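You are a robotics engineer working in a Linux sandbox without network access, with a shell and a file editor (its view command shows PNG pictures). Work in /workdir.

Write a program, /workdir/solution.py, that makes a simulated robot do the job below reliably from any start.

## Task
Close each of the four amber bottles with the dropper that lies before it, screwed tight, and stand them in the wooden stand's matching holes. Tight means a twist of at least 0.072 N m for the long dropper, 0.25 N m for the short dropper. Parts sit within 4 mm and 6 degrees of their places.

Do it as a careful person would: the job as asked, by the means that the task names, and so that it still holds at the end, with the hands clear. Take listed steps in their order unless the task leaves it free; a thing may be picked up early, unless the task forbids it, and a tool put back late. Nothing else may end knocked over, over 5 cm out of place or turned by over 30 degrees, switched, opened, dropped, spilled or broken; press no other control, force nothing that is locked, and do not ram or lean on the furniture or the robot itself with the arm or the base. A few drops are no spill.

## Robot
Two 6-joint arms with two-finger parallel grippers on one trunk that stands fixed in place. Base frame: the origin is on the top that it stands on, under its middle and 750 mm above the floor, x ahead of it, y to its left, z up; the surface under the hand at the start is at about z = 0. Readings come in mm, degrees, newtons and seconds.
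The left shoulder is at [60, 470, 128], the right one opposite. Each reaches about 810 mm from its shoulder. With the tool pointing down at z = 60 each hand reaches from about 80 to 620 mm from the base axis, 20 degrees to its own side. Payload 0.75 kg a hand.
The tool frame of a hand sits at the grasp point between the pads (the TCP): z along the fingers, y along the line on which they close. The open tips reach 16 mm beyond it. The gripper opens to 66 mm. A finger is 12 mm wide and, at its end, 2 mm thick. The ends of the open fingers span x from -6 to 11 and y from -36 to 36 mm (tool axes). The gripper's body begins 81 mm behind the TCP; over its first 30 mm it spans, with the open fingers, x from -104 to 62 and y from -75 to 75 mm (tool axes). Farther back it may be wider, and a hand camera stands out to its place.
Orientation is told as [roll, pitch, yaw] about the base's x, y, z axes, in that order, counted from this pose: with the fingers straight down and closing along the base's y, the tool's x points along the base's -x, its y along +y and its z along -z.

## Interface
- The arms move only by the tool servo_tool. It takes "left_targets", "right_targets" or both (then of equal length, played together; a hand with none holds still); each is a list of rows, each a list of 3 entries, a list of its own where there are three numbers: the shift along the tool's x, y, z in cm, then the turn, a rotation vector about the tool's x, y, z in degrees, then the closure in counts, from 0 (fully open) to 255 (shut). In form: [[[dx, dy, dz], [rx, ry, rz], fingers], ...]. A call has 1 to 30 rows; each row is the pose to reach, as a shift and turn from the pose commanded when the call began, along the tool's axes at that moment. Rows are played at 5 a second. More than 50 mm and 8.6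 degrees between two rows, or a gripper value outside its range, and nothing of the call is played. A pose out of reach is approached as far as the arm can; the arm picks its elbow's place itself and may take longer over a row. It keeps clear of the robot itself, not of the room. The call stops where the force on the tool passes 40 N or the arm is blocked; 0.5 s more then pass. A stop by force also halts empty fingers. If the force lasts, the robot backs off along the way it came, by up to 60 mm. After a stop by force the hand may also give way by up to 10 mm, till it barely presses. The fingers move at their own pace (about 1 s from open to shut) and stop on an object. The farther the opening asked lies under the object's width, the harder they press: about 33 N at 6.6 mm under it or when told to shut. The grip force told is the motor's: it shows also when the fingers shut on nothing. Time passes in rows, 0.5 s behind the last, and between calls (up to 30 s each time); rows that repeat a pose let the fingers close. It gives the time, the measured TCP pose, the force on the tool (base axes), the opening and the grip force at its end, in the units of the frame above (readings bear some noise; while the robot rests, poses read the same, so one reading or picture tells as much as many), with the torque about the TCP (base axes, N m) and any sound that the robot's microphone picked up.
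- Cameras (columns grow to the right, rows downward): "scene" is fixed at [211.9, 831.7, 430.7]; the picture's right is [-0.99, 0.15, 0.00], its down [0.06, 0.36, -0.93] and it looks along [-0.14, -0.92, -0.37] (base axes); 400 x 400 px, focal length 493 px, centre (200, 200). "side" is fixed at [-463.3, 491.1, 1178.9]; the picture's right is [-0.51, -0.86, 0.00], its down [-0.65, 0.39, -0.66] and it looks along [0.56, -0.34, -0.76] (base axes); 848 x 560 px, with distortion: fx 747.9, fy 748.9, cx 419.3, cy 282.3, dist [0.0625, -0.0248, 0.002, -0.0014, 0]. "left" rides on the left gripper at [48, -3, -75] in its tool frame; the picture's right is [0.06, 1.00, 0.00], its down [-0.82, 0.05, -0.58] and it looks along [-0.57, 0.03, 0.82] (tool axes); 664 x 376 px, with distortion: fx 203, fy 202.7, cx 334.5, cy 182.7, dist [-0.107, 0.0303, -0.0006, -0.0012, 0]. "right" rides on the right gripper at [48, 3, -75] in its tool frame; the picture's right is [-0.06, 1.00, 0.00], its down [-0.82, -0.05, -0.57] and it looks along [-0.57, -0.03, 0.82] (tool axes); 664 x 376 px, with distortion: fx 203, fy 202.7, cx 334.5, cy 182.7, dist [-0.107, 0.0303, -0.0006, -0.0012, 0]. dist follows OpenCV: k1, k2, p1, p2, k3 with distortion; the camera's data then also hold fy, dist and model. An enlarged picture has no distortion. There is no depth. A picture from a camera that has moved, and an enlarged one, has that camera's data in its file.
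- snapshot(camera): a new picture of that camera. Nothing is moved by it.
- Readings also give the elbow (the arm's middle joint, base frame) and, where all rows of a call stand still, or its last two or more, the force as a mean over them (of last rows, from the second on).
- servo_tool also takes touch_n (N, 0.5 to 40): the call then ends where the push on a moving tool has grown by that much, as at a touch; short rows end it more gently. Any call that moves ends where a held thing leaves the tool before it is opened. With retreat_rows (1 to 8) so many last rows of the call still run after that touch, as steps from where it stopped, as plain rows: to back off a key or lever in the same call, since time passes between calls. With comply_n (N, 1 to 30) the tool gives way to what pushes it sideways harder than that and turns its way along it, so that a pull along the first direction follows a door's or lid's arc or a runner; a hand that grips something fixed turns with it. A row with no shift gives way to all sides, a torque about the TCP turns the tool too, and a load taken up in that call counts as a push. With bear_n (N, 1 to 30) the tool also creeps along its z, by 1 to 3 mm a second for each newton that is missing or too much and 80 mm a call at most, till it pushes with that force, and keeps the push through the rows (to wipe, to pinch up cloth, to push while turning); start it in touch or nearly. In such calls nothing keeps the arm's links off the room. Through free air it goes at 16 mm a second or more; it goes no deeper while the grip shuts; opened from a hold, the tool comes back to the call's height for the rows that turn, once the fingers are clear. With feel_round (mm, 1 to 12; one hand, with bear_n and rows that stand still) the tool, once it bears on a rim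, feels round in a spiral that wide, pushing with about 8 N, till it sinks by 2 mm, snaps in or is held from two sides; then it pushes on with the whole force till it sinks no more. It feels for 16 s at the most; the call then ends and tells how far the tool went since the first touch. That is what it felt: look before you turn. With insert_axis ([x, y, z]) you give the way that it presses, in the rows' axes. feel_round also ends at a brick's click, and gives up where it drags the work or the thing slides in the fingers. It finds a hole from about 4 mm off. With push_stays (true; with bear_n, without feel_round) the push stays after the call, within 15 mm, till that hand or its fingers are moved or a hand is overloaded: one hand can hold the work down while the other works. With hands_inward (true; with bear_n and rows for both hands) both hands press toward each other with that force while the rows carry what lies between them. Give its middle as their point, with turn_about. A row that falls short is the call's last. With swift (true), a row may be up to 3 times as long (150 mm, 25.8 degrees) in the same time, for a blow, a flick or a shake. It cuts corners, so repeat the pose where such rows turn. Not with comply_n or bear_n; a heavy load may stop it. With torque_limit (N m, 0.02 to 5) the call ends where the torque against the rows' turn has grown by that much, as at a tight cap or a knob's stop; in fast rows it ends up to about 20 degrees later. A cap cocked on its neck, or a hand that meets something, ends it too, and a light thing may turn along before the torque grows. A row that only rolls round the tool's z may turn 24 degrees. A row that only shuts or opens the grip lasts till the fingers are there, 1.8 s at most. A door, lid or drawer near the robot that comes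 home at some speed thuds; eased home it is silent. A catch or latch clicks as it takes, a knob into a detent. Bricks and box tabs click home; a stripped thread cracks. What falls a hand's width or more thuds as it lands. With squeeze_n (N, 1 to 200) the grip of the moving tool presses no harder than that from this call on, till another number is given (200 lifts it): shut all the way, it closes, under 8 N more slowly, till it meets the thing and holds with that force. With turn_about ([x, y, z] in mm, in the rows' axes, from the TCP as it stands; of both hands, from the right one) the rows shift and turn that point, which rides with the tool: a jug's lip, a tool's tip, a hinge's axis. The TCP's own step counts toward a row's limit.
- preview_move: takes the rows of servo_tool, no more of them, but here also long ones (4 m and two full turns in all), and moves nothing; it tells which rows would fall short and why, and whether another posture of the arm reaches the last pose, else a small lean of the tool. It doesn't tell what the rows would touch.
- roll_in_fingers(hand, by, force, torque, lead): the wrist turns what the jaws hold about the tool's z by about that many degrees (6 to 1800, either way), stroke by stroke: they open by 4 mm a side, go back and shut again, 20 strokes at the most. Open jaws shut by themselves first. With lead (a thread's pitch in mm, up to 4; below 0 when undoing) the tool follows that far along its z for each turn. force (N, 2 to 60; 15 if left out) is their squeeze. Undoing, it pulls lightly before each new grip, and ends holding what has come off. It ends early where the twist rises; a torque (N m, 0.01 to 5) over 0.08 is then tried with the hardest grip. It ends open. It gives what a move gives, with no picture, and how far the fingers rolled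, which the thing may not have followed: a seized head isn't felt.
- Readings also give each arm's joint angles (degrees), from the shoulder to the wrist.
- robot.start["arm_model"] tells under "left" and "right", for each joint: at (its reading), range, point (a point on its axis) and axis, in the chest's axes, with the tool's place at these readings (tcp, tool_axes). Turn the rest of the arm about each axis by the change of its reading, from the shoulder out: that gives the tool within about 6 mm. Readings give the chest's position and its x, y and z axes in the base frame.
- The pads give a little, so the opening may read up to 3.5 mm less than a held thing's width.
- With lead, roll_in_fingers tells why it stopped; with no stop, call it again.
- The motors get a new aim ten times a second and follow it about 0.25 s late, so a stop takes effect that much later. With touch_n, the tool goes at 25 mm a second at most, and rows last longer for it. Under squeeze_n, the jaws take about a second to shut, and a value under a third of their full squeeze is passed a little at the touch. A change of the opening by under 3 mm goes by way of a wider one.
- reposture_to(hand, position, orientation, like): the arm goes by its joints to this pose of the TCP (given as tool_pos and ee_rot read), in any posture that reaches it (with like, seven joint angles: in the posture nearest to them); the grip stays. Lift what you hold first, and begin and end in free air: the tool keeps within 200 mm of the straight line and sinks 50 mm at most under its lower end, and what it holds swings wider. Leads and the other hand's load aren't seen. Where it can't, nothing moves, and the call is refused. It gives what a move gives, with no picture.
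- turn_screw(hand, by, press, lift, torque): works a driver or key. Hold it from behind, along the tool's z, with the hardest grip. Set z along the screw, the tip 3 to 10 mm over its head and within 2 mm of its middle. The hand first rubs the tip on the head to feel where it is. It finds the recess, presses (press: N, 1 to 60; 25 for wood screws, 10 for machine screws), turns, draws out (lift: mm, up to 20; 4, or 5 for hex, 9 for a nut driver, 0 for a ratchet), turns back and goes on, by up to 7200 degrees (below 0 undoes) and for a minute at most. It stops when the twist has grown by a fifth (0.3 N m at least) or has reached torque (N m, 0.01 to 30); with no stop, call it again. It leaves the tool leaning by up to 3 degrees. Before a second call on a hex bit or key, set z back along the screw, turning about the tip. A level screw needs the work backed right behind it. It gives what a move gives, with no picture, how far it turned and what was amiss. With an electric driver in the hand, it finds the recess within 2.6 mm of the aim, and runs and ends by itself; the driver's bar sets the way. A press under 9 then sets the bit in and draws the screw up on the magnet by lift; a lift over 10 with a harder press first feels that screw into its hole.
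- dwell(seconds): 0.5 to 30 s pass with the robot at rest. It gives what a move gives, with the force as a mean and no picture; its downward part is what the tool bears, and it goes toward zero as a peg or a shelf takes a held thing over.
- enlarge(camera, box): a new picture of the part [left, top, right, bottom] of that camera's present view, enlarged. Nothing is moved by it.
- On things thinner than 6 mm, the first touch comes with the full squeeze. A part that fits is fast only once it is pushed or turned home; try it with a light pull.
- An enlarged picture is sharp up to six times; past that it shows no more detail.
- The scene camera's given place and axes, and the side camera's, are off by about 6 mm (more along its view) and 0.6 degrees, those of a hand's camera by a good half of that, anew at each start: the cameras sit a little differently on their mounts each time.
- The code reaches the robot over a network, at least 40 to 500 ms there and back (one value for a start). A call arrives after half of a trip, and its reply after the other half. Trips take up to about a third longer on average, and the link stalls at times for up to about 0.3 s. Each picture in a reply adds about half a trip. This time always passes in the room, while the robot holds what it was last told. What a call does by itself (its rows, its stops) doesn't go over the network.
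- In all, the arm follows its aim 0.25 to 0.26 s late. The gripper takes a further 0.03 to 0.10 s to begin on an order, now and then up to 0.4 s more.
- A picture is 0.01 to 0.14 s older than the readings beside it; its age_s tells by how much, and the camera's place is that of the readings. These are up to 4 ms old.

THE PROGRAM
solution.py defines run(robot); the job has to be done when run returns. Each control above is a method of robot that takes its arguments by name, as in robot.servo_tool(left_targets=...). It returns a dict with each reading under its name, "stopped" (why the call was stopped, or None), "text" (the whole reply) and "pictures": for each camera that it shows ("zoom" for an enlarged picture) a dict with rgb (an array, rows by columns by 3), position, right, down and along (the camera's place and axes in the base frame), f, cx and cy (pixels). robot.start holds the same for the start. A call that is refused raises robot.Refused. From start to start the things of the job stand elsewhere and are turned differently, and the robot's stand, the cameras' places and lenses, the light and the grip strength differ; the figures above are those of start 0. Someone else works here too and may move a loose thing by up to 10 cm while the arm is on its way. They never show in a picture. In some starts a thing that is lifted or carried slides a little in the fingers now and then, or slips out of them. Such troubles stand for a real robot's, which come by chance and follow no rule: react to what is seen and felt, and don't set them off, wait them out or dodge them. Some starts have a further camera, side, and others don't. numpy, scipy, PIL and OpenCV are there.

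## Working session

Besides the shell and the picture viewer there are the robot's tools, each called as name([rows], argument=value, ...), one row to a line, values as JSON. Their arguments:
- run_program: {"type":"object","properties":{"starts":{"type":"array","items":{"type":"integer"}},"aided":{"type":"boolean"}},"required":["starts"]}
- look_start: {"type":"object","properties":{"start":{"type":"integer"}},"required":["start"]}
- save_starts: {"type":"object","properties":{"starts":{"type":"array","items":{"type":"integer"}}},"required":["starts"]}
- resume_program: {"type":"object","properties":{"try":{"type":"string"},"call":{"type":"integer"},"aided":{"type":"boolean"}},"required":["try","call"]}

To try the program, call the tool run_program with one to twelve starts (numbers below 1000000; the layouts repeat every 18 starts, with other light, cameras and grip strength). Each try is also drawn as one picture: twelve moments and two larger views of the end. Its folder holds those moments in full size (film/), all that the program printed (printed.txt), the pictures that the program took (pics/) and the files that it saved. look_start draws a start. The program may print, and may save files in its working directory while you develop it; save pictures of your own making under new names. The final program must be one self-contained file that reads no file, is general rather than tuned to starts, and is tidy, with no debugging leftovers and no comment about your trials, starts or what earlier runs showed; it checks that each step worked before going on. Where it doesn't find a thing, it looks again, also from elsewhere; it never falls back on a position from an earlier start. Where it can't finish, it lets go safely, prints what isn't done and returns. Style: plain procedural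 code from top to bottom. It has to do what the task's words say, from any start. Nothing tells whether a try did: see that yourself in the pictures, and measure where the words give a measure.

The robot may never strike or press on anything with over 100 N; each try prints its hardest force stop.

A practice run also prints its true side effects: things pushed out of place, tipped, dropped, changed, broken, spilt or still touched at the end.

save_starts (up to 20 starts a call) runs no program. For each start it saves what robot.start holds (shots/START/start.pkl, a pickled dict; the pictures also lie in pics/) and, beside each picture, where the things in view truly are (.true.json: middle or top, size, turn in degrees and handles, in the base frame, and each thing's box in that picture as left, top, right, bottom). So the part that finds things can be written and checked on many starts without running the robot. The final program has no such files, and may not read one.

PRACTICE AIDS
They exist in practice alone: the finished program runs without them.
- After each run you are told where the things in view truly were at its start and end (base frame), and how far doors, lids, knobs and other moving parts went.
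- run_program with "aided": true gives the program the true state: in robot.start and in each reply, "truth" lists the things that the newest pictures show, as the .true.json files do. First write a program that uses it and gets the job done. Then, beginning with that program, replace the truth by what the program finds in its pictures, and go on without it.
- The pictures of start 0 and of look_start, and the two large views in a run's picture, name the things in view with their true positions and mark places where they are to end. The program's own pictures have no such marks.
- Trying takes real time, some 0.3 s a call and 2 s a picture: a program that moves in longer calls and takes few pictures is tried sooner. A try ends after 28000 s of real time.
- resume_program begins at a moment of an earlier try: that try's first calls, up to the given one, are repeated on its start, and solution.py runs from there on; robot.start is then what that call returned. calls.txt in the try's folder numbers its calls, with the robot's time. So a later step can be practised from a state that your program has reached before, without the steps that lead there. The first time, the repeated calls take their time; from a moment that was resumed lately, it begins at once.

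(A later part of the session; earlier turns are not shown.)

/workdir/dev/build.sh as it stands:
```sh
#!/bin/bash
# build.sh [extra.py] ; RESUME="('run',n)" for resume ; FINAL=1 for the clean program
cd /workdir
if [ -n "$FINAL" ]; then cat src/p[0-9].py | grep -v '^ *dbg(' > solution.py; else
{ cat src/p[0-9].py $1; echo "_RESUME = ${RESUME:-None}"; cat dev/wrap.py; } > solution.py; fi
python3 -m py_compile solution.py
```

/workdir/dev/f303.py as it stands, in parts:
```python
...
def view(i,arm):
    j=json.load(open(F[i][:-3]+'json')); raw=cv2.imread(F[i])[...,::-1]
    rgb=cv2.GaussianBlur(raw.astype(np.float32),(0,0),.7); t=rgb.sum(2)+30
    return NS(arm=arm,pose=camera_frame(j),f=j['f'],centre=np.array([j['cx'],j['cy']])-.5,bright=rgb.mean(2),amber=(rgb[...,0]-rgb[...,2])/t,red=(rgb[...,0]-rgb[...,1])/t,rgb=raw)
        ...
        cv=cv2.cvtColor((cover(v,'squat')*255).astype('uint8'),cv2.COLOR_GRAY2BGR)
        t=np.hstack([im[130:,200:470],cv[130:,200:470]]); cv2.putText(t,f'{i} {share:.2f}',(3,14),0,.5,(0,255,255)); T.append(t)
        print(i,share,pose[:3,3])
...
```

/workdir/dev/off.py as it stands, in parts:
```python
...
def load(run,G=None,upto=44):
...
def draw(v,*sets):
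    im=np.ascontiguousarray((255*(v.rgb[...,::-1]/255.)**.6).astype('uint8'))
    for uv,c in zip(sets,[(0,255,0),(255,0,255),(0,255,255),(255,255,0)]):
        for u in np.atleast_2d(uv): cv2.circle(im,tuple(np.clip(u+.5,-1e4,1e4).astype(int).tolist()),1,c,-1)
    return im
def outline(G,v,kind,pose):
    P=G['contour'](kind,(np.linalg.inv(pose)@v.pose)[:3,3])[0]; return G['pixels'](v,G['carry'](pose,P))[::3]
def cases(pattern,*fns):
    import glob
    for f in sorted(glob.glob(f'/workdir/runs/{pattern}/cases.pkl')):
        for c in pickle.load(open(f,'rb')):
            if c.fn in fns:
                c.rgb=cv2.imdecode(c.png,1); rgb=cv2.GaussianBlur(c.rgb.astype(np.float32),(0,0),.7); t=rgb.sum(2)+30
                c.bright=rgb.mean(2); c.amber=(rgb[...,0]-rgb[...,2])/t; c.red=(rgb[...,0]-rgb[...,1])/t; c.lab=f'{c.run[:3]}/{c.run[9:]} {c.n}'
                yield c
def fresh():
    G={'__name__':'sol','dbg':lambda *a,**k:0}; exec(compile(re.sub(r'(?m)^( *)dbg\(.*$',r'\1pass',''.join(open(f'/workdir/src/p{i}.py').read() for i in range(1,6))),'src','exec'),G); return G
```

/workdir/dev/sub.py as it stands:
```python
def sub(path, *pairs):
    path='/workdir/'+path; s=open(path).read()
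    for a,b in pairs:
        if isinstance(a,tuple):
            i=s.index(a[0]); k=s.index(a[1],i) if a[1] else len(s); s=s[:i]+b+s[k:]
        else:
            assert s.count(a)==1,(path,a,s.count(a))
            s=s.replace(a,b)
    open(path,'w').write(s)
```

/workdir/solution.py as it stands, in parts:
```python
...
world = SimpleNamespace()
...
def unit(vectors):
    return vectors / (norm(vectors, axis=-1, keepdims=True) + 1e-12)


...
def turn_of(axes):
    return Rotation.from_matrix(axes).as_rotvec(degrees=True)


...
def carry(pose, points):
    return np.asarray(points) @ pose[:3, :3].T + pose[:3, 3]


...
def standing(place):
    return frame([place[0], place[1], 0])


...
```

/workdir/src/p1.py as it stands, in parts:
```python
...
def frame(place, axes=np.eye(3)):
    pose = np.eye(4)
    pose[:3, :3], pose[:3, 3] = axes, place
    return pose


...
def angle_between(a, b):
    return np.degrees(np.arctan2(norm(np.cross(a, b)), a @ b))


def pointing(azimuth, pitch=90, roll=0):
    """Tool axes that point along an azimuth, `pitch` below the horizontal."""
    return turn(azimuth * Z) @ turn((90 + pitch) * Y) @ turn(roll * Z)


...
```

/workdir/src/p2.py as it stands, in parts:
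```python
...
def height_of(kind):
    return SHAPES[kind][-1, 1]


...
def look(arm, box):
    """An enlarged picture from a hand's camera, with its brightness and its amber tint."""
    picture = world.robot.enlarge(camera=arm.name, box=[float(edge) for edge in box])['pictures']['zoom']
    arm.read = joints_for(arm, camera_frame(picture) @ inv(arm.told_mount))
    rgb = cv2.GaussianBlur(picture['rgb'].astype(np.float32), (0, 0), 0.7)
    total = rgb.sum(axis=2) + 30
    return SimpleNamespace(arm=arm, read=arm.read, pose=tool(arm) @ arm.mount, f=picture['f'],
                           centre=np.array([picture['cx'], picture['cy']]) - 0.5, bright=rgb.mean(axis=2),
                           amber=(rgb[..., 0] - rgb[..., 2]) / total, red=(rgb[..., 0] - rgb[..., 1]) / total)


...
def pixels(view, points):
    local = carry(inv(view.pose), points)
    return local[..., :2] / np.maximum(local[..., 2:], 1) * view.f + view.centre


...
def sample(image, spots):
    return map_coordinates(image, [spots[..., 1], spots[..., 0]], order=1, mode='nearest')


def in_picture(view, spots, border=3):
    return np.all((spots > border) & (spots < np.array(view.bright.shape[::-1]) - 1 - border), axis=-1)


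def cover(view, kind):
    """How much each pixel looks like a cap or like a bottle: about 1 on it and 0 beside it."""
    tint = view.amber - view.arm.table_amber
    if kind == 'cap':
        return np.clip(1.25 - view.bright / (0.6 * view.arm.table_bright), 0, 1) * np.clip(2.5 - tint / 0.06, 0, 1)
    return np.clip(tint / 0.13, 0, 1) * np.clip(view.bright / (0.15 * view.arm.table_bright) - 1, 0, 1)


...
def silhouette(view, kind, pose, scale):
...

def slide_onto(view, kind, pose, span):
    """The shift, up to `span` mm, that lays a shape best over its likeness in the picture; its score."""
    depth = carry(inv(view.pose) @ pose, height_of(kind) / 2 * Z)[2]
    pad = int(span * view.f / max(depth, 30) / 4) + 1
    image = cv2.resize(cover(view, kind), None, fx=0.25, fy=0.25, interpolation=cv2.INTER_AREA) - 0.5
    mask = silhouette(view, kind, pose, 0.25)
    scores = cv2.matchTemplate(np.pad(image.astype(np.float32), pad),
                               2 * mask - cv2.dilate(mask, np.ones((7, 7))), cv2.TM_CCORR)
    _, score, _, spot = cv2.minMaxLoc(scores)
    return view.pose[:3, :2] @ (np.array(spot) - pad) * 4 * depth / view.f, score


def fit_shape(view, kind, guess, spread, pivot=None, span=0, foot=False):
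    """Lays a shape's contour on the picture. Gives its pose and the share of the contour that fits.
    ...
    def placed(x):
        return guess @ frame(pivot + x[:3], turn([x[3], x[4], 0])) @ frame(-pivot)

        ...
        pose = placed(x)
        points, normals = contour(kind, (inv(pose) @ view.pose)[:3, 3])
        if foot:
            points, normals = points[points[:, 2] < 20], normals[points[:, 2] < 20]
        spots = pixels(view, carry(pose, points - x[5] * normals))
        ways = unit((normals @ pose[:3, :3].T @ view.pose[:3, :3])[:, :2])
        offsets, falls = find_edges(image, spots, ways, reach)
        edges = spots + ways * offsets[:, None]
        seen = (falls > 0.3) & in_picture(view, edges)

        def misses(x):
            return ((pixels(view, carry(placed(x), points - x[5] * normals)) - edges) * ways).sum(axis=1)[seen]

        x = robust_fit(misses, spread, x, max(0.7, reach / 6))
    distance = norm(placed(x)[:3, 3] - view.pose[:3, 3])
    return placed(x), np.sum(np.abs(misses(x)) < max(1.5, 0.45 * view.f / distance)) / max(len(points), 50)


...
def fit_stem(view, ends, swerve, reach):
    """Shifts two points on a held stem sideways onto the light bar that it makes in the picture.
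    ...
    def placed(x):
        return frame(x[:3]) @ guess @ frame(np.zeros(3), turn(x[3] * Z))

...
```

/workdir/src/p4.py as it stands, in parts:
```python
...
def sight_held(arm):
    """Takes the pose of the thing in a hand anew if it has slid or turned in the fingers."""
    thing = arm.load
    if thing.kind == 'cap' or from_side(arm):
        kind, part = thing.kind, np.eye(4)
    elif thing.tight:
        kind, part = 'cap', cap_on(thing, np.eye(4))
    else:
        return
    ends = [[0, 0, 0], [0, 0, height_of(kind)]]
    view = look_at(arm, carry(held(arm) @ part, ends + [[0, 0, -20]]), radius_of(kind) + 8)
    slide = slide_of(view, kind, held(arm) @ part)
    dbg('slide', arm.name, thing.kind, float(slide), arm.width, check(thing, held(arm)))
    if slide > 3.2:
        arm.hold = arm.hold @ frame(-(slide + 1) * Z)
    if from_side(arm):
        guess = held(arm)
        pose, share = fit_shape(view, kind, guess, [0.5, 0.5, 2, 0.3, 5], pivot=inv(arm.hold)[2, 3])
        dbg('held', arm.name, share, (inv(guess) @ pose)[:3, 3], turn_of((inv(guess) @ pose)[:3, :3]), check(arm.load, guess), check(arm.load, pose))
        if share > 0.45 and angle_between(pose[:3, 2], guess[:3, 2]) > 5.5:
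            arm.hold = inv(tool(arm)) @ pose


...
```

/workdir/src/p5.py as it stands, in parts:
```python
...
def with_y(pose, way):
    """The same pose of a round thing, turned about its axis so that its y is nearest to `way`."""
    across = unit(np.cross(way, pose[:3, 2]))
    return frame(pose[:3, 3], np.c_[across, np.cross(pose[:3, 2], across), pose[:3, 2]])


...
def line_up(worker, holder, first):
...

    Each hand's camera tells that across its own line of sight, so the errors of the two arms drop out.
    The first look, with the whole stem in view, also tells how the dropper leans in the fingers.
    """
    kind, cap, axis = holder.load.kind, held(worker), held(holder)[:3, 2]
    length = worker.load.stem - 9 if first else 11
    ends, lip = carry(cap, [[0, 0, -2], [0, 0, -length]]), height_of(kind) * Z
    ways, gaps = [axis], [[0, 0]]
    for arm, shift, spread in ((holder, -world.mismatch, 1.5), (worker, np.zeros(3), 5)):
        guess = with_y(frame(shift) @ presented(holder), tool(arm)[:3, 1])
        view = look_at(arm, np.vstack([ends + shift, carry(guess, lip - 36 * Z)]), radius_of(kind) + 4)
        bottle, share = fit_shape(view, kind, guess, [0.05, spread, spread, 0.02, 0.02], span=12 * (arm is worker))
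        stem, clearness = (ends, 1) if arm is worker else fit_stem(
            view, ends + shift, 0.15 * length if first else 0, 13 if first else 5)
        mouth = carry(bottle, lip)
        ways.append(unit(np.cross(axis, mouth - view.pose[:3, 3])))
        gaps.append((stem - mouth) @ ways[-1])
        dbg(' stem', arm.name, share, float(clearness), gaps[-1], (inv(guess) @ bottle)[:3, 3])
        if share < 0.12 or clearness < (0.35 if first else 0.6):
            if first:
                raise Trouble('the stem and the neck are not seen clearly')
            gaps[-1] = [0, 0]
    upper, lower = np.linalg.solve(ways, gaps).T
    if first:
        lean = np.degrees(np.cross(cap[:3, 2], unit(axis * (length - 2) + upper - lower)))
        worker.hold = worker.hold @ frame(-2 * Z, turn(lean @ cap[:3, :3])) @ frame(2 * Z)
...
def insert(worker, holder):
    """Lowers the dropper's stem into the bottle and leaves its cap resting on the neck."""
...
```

```bash
cd /workdir && cat > dev/lean2.py <<'EOF'
import sys,pickle,numpy as np,cv2
sys.path.insert(0,'/workdir/dev'); import off
G=off.fresh(); globals().update({k:v for k,v in G.items() if k!='__name__'})
want=['012/32 425','012/32 434','012/40 441','014/64 284','014/64 291','014/70 116','014/70 124','017/136 119','017/136 299','019/214 118','019/214 126','014/69 630']
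T=[]
for pat in ['012_start32','012_start40','014_start64','014_start70','017_start136','019_start214','014_start69']:
  for c in off.cases(pat,'line_up'):
    if c.lab not in want: continue
    g=c.guess
    p0,s0=fit_shape(c,c.kind,g,[.05,5,5,.02,.02],span=12)
    p1,s1=fit_shape(c,c.kind,g,[.05,5,5,3,.02],span=12)
    t=np.ascontiguousarray(off.draw(c,off.outline(G,c,c.kind,p0),off.outline(G,c,c.kind,p1))[40:,150:510]); cv2.putText(t,f'{c.lab} {s0:.2f} {s1:.2f}',(3,14),0,.5,(0,255,255)); T.append(t)
cv2.imwrite('/workdir/pics/m1.png',np.vstack([np.hstack(T[i:i+4]) for i in range(0,12,4)]))
EOF
python3 -W ignore dev/lean2.py
```

```text
(no output)
```

View /workdir/pics/m1.png

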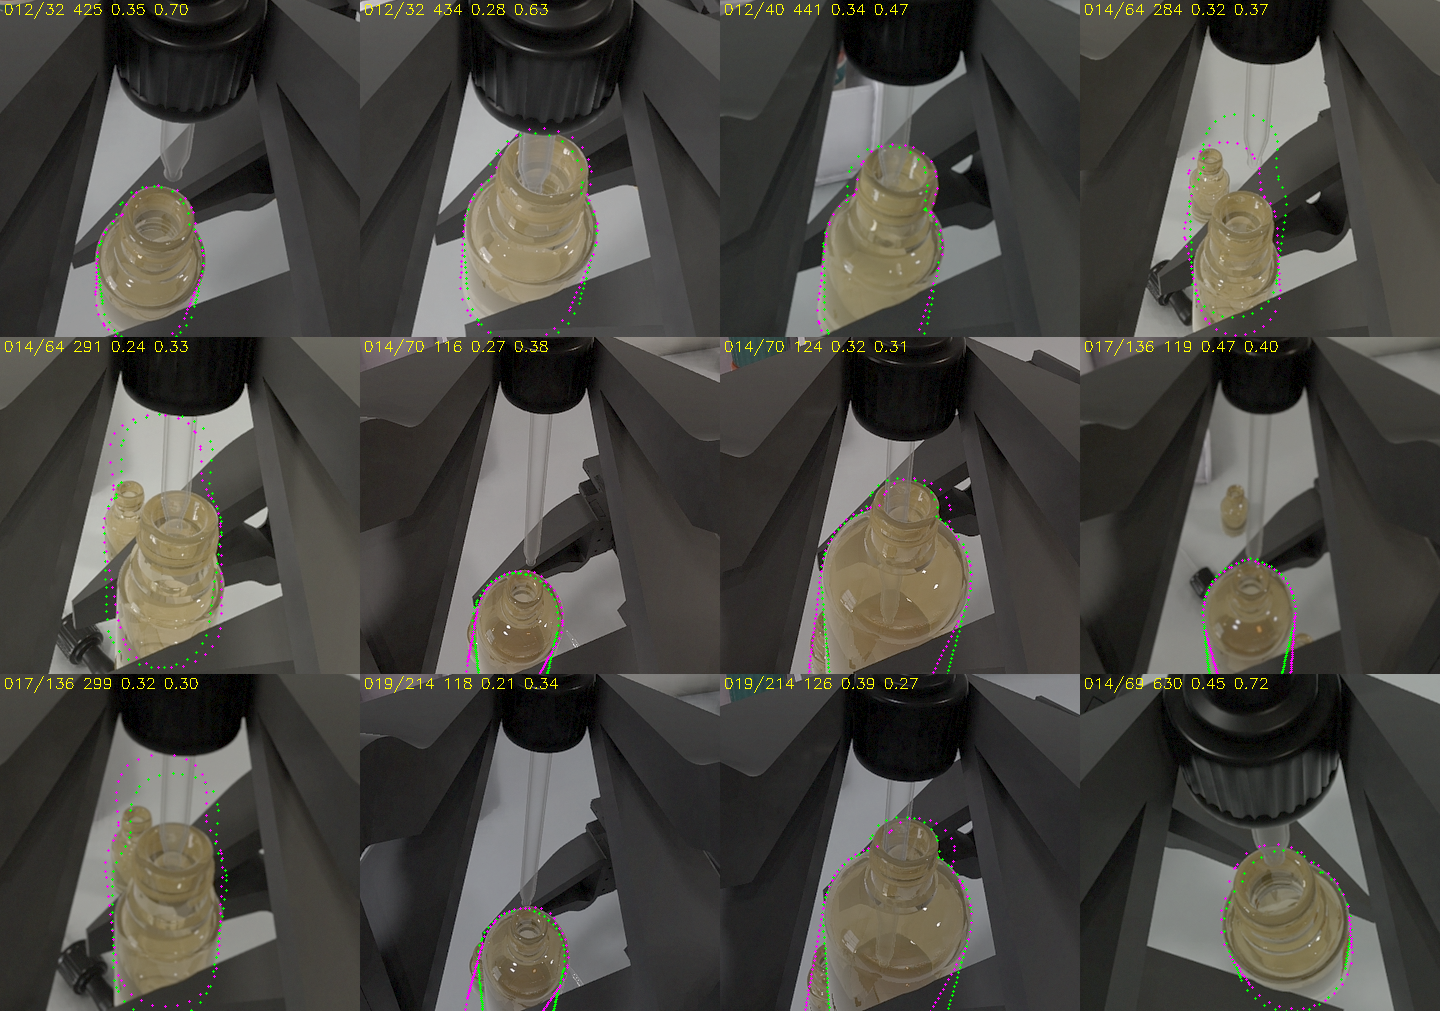

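```bash
cd /workdir && cat > /tmp/edit10.py <<'EOF'
import sys; sys.path.insert(0,'dev')
from sub import sub
sub('src/p2.py',
 ("""                           amber=(rgb[..., 0] - rgb[..., 2]) / total, red=(rgb[..., 0] - rgb[..., 1]) / total)""",
  """                           amber=(rgb[..., 0] - rgb[..., 2]) / total, red=(rgb[..., 0] - rgb[..., 1]) / total,
                           ignored=np.zeros_like(total))"""),
 ("""def slide_onto(view, kind, pose, span):""",
  '''def ignore_table_bottles(view):
    """Keeps the bottles on the table from being taken for a part of a held one in front of them."""
    for thing in world.things:
        if thing.on_table and thing.kind != 'cap':
            margin = 2 * int(9 * view.f / norm(thing.pose[:3, 3] - view.pose[:3, 3])) + 1
            mask = cv2.dilate(silhouette(view, thing.kind, thing.pose, 1), np.ones((margin, margin)))
            view.ignored = np.maximum(view.ignored, mask)


def slide_onto(view, kind, pose, span):'''),
 ("""    image = cv2.resize(cover(view, kind), None, fx=0.25, fy=0.25, interpolation=cv2.INTER_AREA) - 0.5
""", """    image = (cover(view, kind) - 0.5) * (1 - view.ignored)
    image = cv2.resize(image, None, fx=0.25, fy=0.25, interpolation=cv2.INTER_AREA)
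"""),
 ("""        seen = (falls > 0.3) & in_picture(view, edges)

        def misses(x):
            return ((pixels(view, carry(placed(x), points - x[5] * normals))""",
  """        seen = (falls > 0.3) & in_picture(view, edges) & (sample(view.ignored, edges) < 0.5)

        def misses(x):
            return ((pixels(view, carry(placed(x), points - x[5] * normals))"""))
EOF
python3 /tmp/edit10.py && cat > dev/lean.py <<'EOF'
import sys,pickle,numpy as np
sys.path.insert(0,'/workdir/dev'); import off
G=off.fresh(); globals().update({k:v for k,v in G.items() if k!='__name__'})
def masked(c):
    c.ignored=np.zeros_like(c.bright)
    world.things=[SimpleNamespace(on_table=True,kind=t['name'].split()[0],pose=standing(t['centre'])) for t in c.truth if 'dropper bottle' in t['name'] and t['centre'][2]<70]
    ignore_table_bottles(c)
if __name__=='__main__':
  out=[]
  for c in off.cases(sys.argv[1],'line_up'):
    if c.arm.kind!='cap': continue
    g=c.guess; lip=height_of(c.kind)*Z; c.ignored=np.zeros_like(c.bright)
    F=[fit_shape(c,c.kind,g,[.05,5,5,.02,.02],span=12)]
    masked(c)
    F+=[fit_shape(c,c.kind,g,[.05,5,5,s,.02],span=12) for s in (.02,1,2)]
    way=unit(np.cross(g[:3,2],carry(g,lip)-c.pose[:3,3]))
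    out.append((c.lab,c.arm.name,c.kind,c.first,c.ignored.mean(),np.array([[s,turn_of((inv(g)@p)[:3,:3])[0],(carry(p,lip)-carry(g,lip))@way,(inv(g)@p)[2,3]] for p,s in F])))
  pickle.dump(out,open(f'/workdir/dev/lean_{sys.argv[2]}.pkl','wb')); print(len(out))
EOF
(OMP_NUM_THREADS=1 timeout 560 python3 -W ignore dev/lean.py '01[24]_*' a & OMP_NUM_THREADS=1 timeout 560 python3 -W ignore dev/lean.py '01[79]_*' b; wait); python3 - <<'EOF'
import pickle,numpy as np
np.set_printoptions(precision=2,suppress=True,linewidth=200)
R=pickle.load(open('/workdir/dev/lean_a.pkl','rb'))+pickle.load(open('/workdir/dev/lean_b.pkl','rb'))
P=[0,2,10,50,90,98,100]
A=np.array([r[5] for r in R])
for k,n in enumerate(['old','mask','mask lean1','mask lean2']):
    print(n); 
    for j,m in enumerate(['share','lean','lip','z']): print('  ',m,np.percentile(A[:,k,j],P))
for r in R:
    a=r[5]
    if abs(a[3,1])>4 or a[3,0]<.3 or abs(a[3,2]-a[0,2])>2.2 or abs(a[3,3])>9: print(r[:4],round(r[4],2),*a)
EOF
```

```text
172
258
old
   share [0.2  0.27 0.32 0.44 0.59 0.65 0.71]
   lean [-0.01 -0.01 -0.   -0.    0.    0.    0.  ]
   lip [-4.36 -3.32 -1.13 -0.04  1.37  3.4   5.17]
   z [-14.26 -10.52  -7.54  -3.36   0.93   4.73  22.  ]
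mask
   share [0.2  0.27 0.32 0.44 0.58 0.64 0.71]
   lean [-0.01 -0.01 -0.   -0.    0.    0.    0.  ]
   lip [-4.36 -3.32 -1.2  -0.06  1.27  3.4   5.17]
   z [-14.26 -10.52  -7.42  -3.35   0.94   4.12   9.07]
mask lean1
   share [0.23 0.33 0.42 0.54 0.65 0.72 0.75]
   lean [-4.05 -3.38 -2.45 -0.72  1.41  2.14  3.17]
   lip [-4.9  -3.   -1.77 -0.43  0.99  2.49  4.66]
   z [-14.25 -10.1   -7.01  -3.19   1.26   4.58  11.78]
mask lean2
   share [0.23 0.33 0.42 0.54 0.65 0.71 0.76]
   lean [-5.24 -3.82 -2.79 -0.8   1.65  2.53  6.27]
   lip [-5.   -3.29 -1.9  -0.46  1.02  2.69  4.65]
   z [-14.22 -10.06  -6.88  -3.15   1.25   4.72  12.46]
('012/27 471', 'left', 'squat', True) 0.06 [ 0.32 -0.    2.3  -6.77] [ 0.32 -0.    2.3  -6.77] [ 0.55 -3.74  0.3  -6.13] [ 0.57 -4.09  0.14 -5.98]
('012/27 644', 'right', 'squat', True) 0.0 [  0.55   0.    -1.54 -10.66] [  0.55   0.    -1.54 -10.66] [  0.67   0.85  -1.21 -10.89] [  0.69   0.97  -1.17 -10.94]
('012/29 428', 'left', 'squat', True) 0.07 [ 0.46 -0.   -0.15 -9.79] [ 0.46 -0.   -0.15 -9.79] [ 0.56 -2.26 -1.39 -9.76] [ 0.58 -2.51 -1.49 -9.69]
('012/29 432', 'left', 'squat', False) 0.09 [ 0.35 -0.   -0.45 -9.82] [ 0.35 -0.   -0.45 -9.82] [ 0.56 -2.3  -1.51 -9.11] [ 0.57 -2.42 -1.56 -9.11]
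('012/30 120', 'left', 'large', False) 0.0 [  0.5    0.     0.04 -10.07] [  0.5    0.     0.04 -10.07] [  0.51   0.11   0.1  -10.12] [  0.51   0.12   0.1  -10.11]
('012/40 433', 'left', 'squat', True) 0.07 [ 0.31 -0.    3.33 -4.88] [ 0.31 -0.    3.33 -4.88] [ 0.56 -4.05  1.14 -4.31] [ 0.56 -4.39  0.98 -4.19]
('012/40 437', 'left', 'squat', True) 0.06 [ 0.34 -0.   -0.02 -4.87] [ 0.34 -0.   -0.02 -4.87] [ 0.57 -3.91 -2.15 -4.17] [ 0.58 -4.25 -2.29 -4.06]
('012/40 441', 'left', 'squat', False) 0.05 [ 0.34 -0.    0.38 -4.68] [ 0.34 -0.    0.38 -4.68] [ 0.46 -3.96 -1.81 -4.03] [ 0.48 -4.32 -1.95 -3.95]
('014/59 280', 'left', 'slim', True) 0.05 [  0.31  -0.    -0.15 -10.11] [  0.31  -0.    -0.15 -10.11] [ 0.6  -2.88 -1.34 -9.64] [ 0.6  -3.15 -1.44 -9.53]
('014/59 285', 'left', 'slim', False) 0.04 [  0.31  -0.    -0.33 -10.98] [  0.31  -0.    -0.33 -10.98] [  0.57  -2.63  -1.17 -10.03] [ 0.57 -2.79 -1.23 -9.95]
('014/64 284', 'left', 'slim', True) 0.07 [ 0.32  0.    1.64 22.  ] [0.25 0.   1.72 9.07] [ 0.23  1.32  2.81 11.78] [ 0.25  2.35  3.55 12.46]
('014/64 291', 'left', 'slim', False) 0.09 [ 0.24  0.    2.4  14.02] [ 0.27 -0.   -0.6  -6.31] [ 0.39 -2.48 -1.38 -5.43] [ 0.41 -3.04 -1.63 -5.3 ]
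('014/69 117', 'left', 'large', True) 0.02 [ 0.4   0.    0.8  -2.61] [ 0.31  0.    0.56 -2.65] [ 0.3   0.48  0.83 -2.78] [ 0.25  4.2   2.93 -2.27]
('014/69 120', 'left', 'large', True) 0.02 [0.4  0.   0.23 0.08] [ 0.3   0.   -0.33 -0.52] [ 0.27  2.66  1.16 -0.48] [ 0.23  5.5   2.82 -0.08]
('014/70 116', 'left', 'large', True) 0.03 [ 0.27 -0.    1.9  -9.58] [ 0.34 -0.   -0.22 -5.98] [ 0.35 -2.27 -1.47 -6.37] [ 0.32 -5.24 -3.13 -6.77]
('014/70 120', 'left', 'large', True) 0.03 [ 0.22 -0.    0.31 -1.16] [ 0.28 -0.   -1.68  2.23] [ 0.34 -2.18 -2.95  2.23] [ 0.32 -3.51 -3.69  1.88]
('014/84 124', 'left', 'large', True) 0.0 [  0.57  -0.    -0.41 -11.71] [  0.57  -0.    -0.41 -11.71] [  0.54  -1.18  -1.33 -11.46] [  0.55  -1.29  -1.42 -11.36]
('014/84 128', 'left', 'large', False) 0.0 [  0.33  -0.    -0.1  -10.31] [  0.33  -0.    -0.1  -10.31] [ 0.44 -1.76 -1.24 -9.28] [ 0.45 -1.83 -1.29 -9.24]
('014/84 283', 'left', 'slim', True) 0.06 [  0.45  -0.     0.05 -10.41] [  0.45  -0.     0.05 -10.41] [  0.57  -2.23  -1.14 -10.09] [  0.59  -2.42  -1.25 -10.02]
('014/91 271', 'left', 'slim', True) 0.12 [  0.39  -0.     3.38 -13.27] [  0.39  -0.     3.38 -13.27] [  0.7   -2.63   2.05 -11.89] [  0.71  -2.8    1.98 -11.84]
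('017/135 789', 'right', 'squat', True) 0.0 [  0.69  -0.     0.51 -14.26] [  0.69  -0.     0.51 -14.26] [  0.7   -0.63   0.27 -14.25] [  0.71  -0.84   0.18 -14.22]
('017/136 119', 'left', 'large', True) 0.02 [ 0.47 -0.   -0.1   5.81] [ 0.37  0.   -0.29  4.89] [0.37 1.71 0.74 4.54] [0.38 6.27 3.18 4.93]
('017/136 460', 'left', 'squat', True) 0.05 [ 0.64  0.   -0.95 -9.41] [ 0.49  0.   -0.98 -9.57] [ 0.5   1.05 -0.64 -9.68] [ 0.48  1.4  -0.53 -9.65]
('017/161 467', 'right', 'squat', True) 0.0 [  0.55   0.     0.34 -12.22] [  0.55   0.     0.34 -12.22] [  0.55   0.11   0.38 -12.23] [  0.55   0.07   0.37 -12.24]
('017/161 470', 'right', 'squat', False) 0.0 [  0.58  -0.    -0.11 -11.2 ] [  0.58  -0.    -0.11 -11.2 ] [  0.58  -0.03  -0.12 -11.21] [  0.59  -0.03  -0.12 -11.21]
('019/213 653', 'right', 'squat', True) 0.0 [  0.63  -0.     1.64 -10.06] [  0.63  -0.     1.64 -10.06] [ 0.64 -0.38  1.48 -9.84] [ 0.64 -0.43  1.46 -9.79]
('019/214 118', 'left', 'large', True) 0.03 [ 0.21 -0.    1.48 -3.86] [ 0.31 -0.   -0.35 -0.65] [ 0.32 -2.28 -1.58 -0.82] [ 0.33 -5.03 -3.13 -0.75]
('019/214 122', 'left', 'large', True) 0.03 [ 0.21 -0.    0.48 -2.48] [ 0.32 -0.   -1.91  0.76] [ 0.33 -2.17 -3.08  0.57] [ 0.31 -4.15 -4.17  0.4 ]
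('019/215 467', 'right', 'squat', True) 0.02 [  0.45  -0.    -0.13 -13.4 ] [  0.38  -0.    -0.14 -13.49] [  0.47  -1.67  -0.67 -13.08] [  0.48  -1.89  -0.74 -12.99]
('019/215 471', 'right', 'squat', False) 0.02 [  0.4   -0.     0.03 -12.18] [  0.34  -0.    -0.02 -12.31] [  0.52  -1.75  -0.67 -12.16] [  0.52  -1.92  -0.72 -12.14]
```

```bash
cd /workdir && cat > dev/lean2.py <<'EOF'
import sys; sys.path.insert(0,'/workdir/dev')
from lean import *
want=['014/64 284','014/64 287','014/64 291','014/70 116','014/70 120','014/70 124','017/136 119','017/136 299','019/214 122','019/214 126','014/69 120','014/84 128']
T=[]
for pat in ['014_start64','014_start70','017_start136','019_start214','014_start69','014_start84']:
  for c in off.cases(pat,'line_up'):
    if c.lab not in want: continue
    g=c.guess; c.ignored=np.zeros_like(c.bright)
    p0,s0=fit_shape(c,c.kind,g,[.05,5,5,.02,.02],span=12); masked(c)
    p1,s1=fit_shape(c,c.kind,g,[.05,5,5,1,.02],span=12)
    def ring(p): return pixels(c,carry(p,np.c_[8*np.cos(np.arange(0,6.3,.25)),8*np.sin(np.arange(0,6.3,.25)),np.full(26,height_of(c.kind))]))
    im=off.draw(c,np.vstack([off.outline(G,c,c.kind,p0),ring(p0)]),np.vstack([off.outline(G,c,c.kind,p1),ring(p1)]))
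    im[cv2.morphologyEx(c.ignored,cv2.MORPH_GRADIENT,np.ones((2,2)))>0]=(255,128,0)
    t=np.ascontiguousarray(cv2.resize(im[120:,205:455],None,fx=1.45,fy=1.45)); cv2.putText(t,f'{c.lab} {s0:.2f} {s1:.2f}',(3,14),0,.5,(0,255,255)); T.append(t)
cv2.imwrite('/workdir/pics/m1.png',np.vstack([np.hstack(T[i:i+4]) for i in range(0,12,4)]))
EOF
python3 -W ignore dev/lean2.py
```

```text
(no output)
```

View /workdir/pics/m1.png

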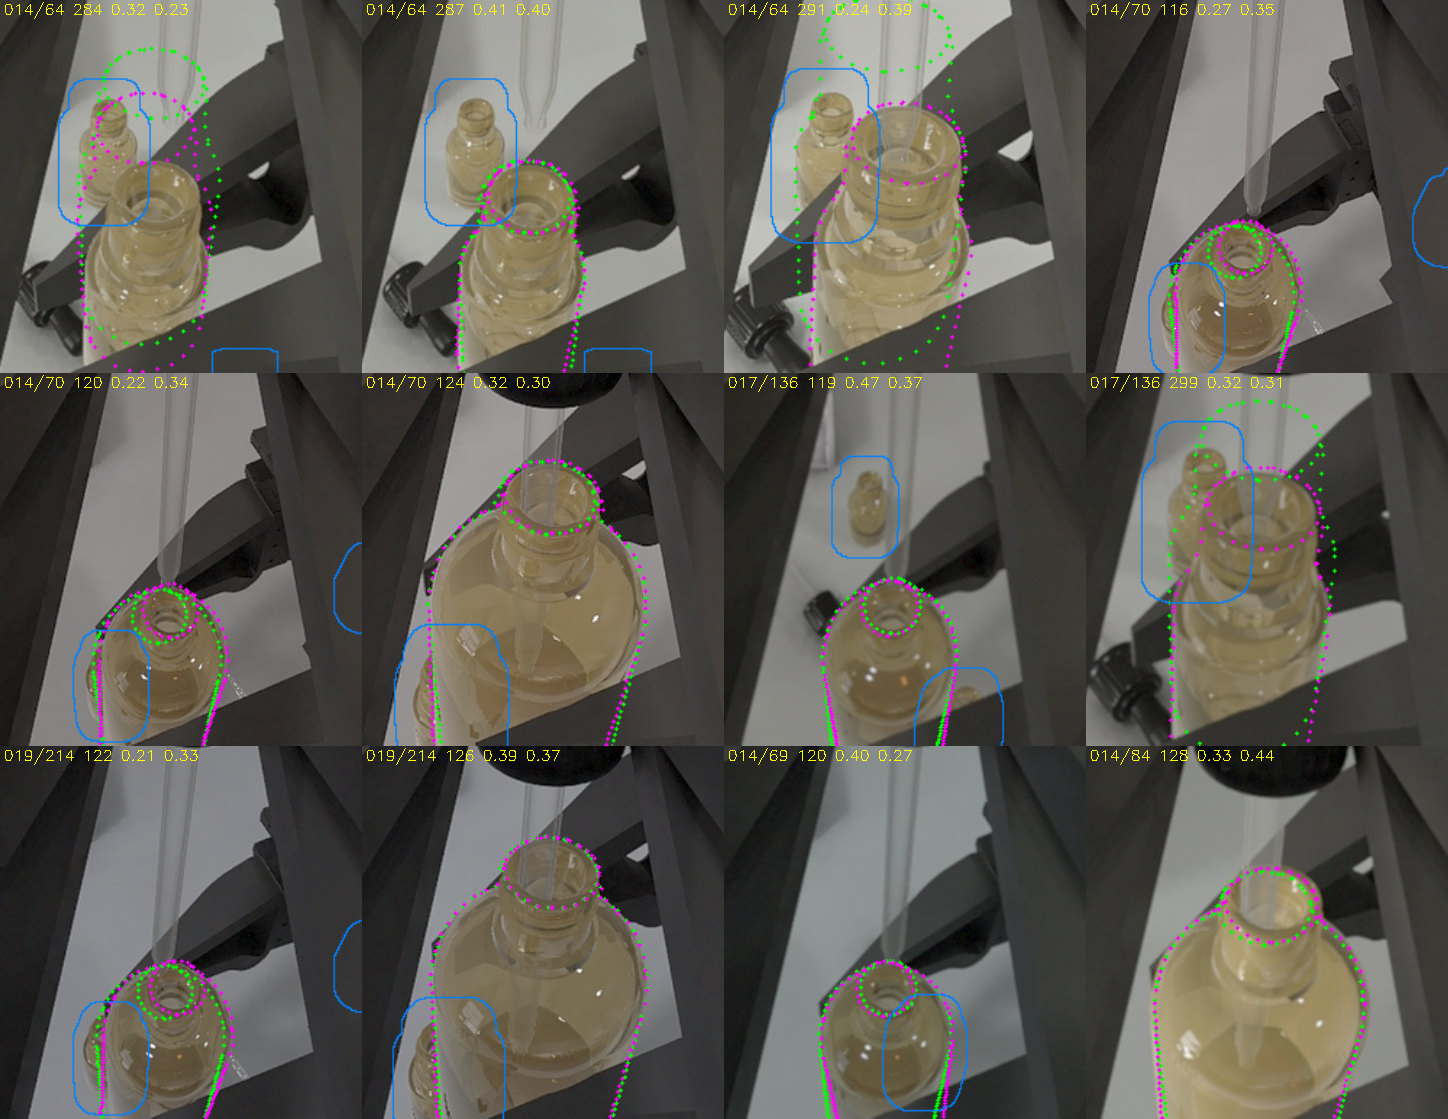

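```bash
cd /workdir && cat > /tmp/edit11.py <<'EOF'
import sys; sys.path.insert(0,'dev')
from sub import sub
sub('src/p5.py',
 ("""    for arm, shift, spread in ((holder, -world.mismatch, 1.5), (worker, np.zeros(3), 5)):
""", """    for arm, shift in ((holder, -world.mismatch), (worker, np.zeros(3))):
"""),
 ("""        bottle, share = fit_shape(view, kind, guess, [0.05, spread, spread, 0.02, 0.02], span=12 * (arm is worker))
        stem, clearness = (ends, 1) if arm is worker else fit_stem(
            view, ends + shift, 0.15 * length if first else 0, 13 if first else 5)
""", """        if arm is holder:
            bottle, share = fit_shape(view, kind, guess, [0.05, 1.5, 1.5, 0.02, 0.02])
            stem, clearness = fit_stem(view, ends + shift, 0.15 * length if first else 0, 13 if first else 5)
        else:
            ignore_table_bottles(view)
            bottle, share = max((fit_shape(view, kind, guess, [0.05, 5, 5, 1, 0.02], span=span) for span in (0, 12)),
                                key=lambda fit: fit[1])
            stem, clearness = ends, 1
"""),
 ("gaps[-1], (inv(guess) @ bottle)[:3, 3])", "gaps[-1], (inv(guess) @ bottle)[:3, 3], turn_of((inv(guess) @ bottle)[:3, :3])[0])"))
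sub('src/p4.py',
 ("if share > 0.45 and angle_between(pose[:3, 2], guess[:3, 2]) > 5.5:", "if share > 0.62 and angle_between(pose[:3, 2], guess[:3, 2]) > 8:"))
EOF
python3 /tmp/edit11.py && grep -n "line_up\|look_at\|def look" dev/mock.py | head; cat > dev/f303d.py <<'EOF'
from f303 import *
T=[]
for i in (85,87,89,91,95,97,99,101,103,105,109,115,117,121,123):
    v=view(i,L); v.ignored=np.zeros_like(v.bright)
    world.things=[NS(on_table=True,kind='squat',pose=standing([288+8,5-14,0]))]
    guess=with_y(frame([245,34,200-58.5]),pointing(-20,0,180)[:,1])
    ignore_table_bottles(v)
    pose,share=max((fit_shape(v,'squat',guess,[.05,5,5,1,.02],span=s) for s in (0,12)),key=lambda f:f[1])
    ring=pixels(v,carry(pose,np.c_[8*np.cos(np.arange(0,6.3,.25)),8*np.sin(np.arange(0,6.3,.25)),np.full(26,56.5)]))
    im=off.draw(v,off.outline(G,v,'squat',pose),ring); im[cv2.morphologyEx(v.ignored,cv2.MORPH_GRADIENT,np.ones((2,2)))>0]=(255,128,0)
    t=np.ascontiguousarray(im[100:,180:480]); cv2.putText(t,f'{i} {share:.2f}',(3,14),0,.5,(0,255,255)); T.append(t)
cv2.imwrite('/workdir/pics/m1.png',np.vstack([np.hstack(T[i:i+5]) for i in range(0,15,5)]))
EOF
(cd dev && python3 f303d.py); dev/build.sh && timeout 500 python3 -W ignore dev/mock.py 17 2>&1 | tail -8
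```

```text
  File "src", line 1619, in persist
  File "/workdir/dev/mock.py", line 54, in next_step
    return step(b,d,h)
  File "src", line 1571, in next_step
  File "src", line 1364, in insert
  File "src", line 1301, in line_up
  File "src", line 413, in ignore_table_bottles
AttributeError: 'types.SimpleNamespace' object has no attribute 'f'
```

View /workdir/pics/m1.png

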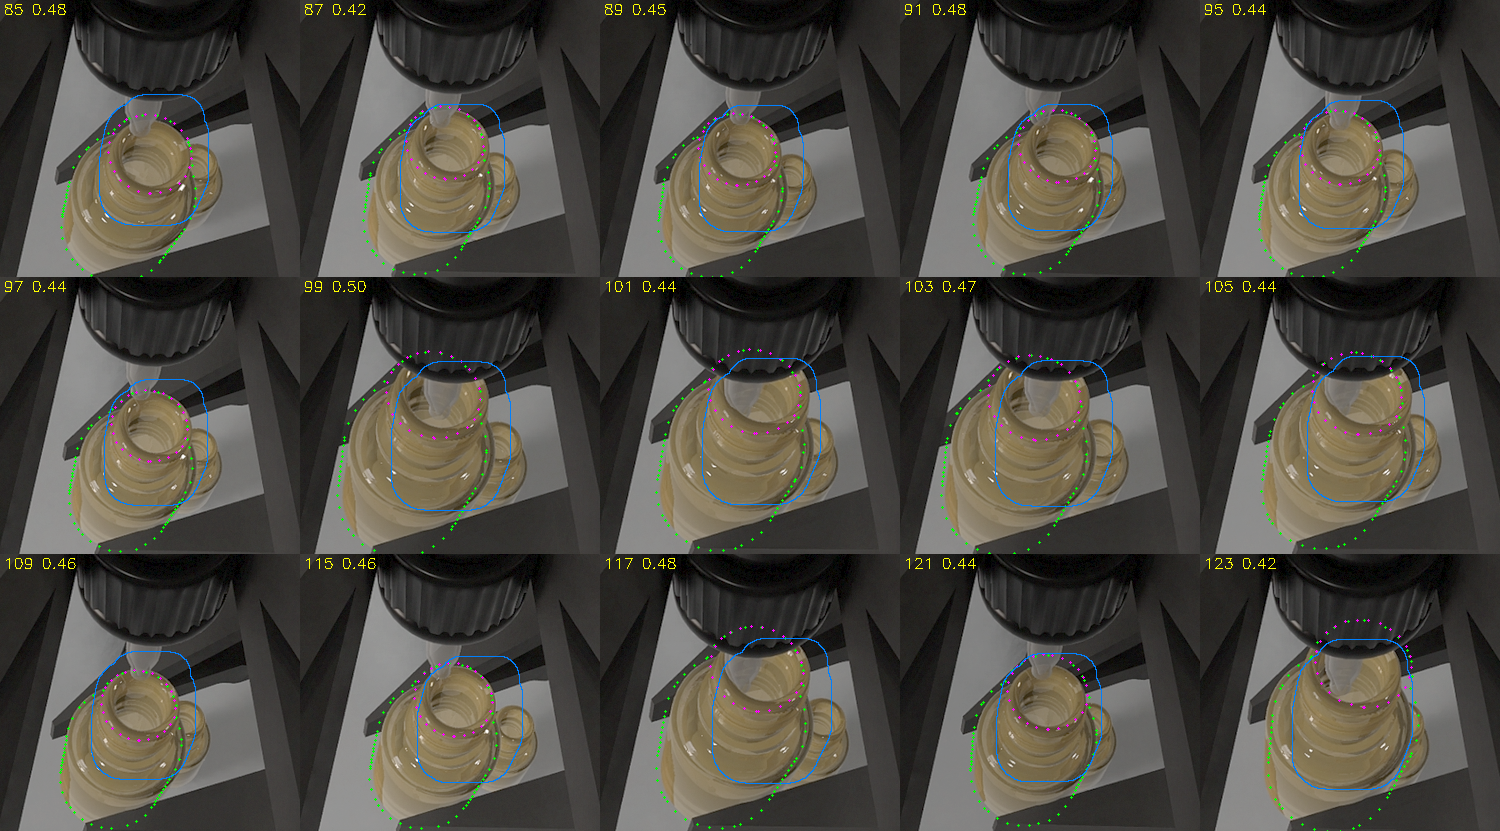

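```bash
cd /workdir && grep -n "fit_stem" dev/mock.py
```

```text
42:        stem_contrast=lambda v,p,a,b:'long' in near(g.carry(p,15*g.Z))['name'],fit_stem=lambda v,e,*a:(e,1),slide_of=lambda *a:0,fit_stand=lambda v,p:(p,500),
```

```bash
cd /workdir && sed -i '42s/fit_stem=lambda/ignore_table_bottles=lambda v:None,fit_stem=lambda/' dev/mock.py && dev/build.sh && timeout 500 python3 -W ignore dev/mock.py 17 2>&1 | tail -8; cp solution.py dev/sol_021.py
```

```text
17 0 348 4 []
17 1 497 4 []
```

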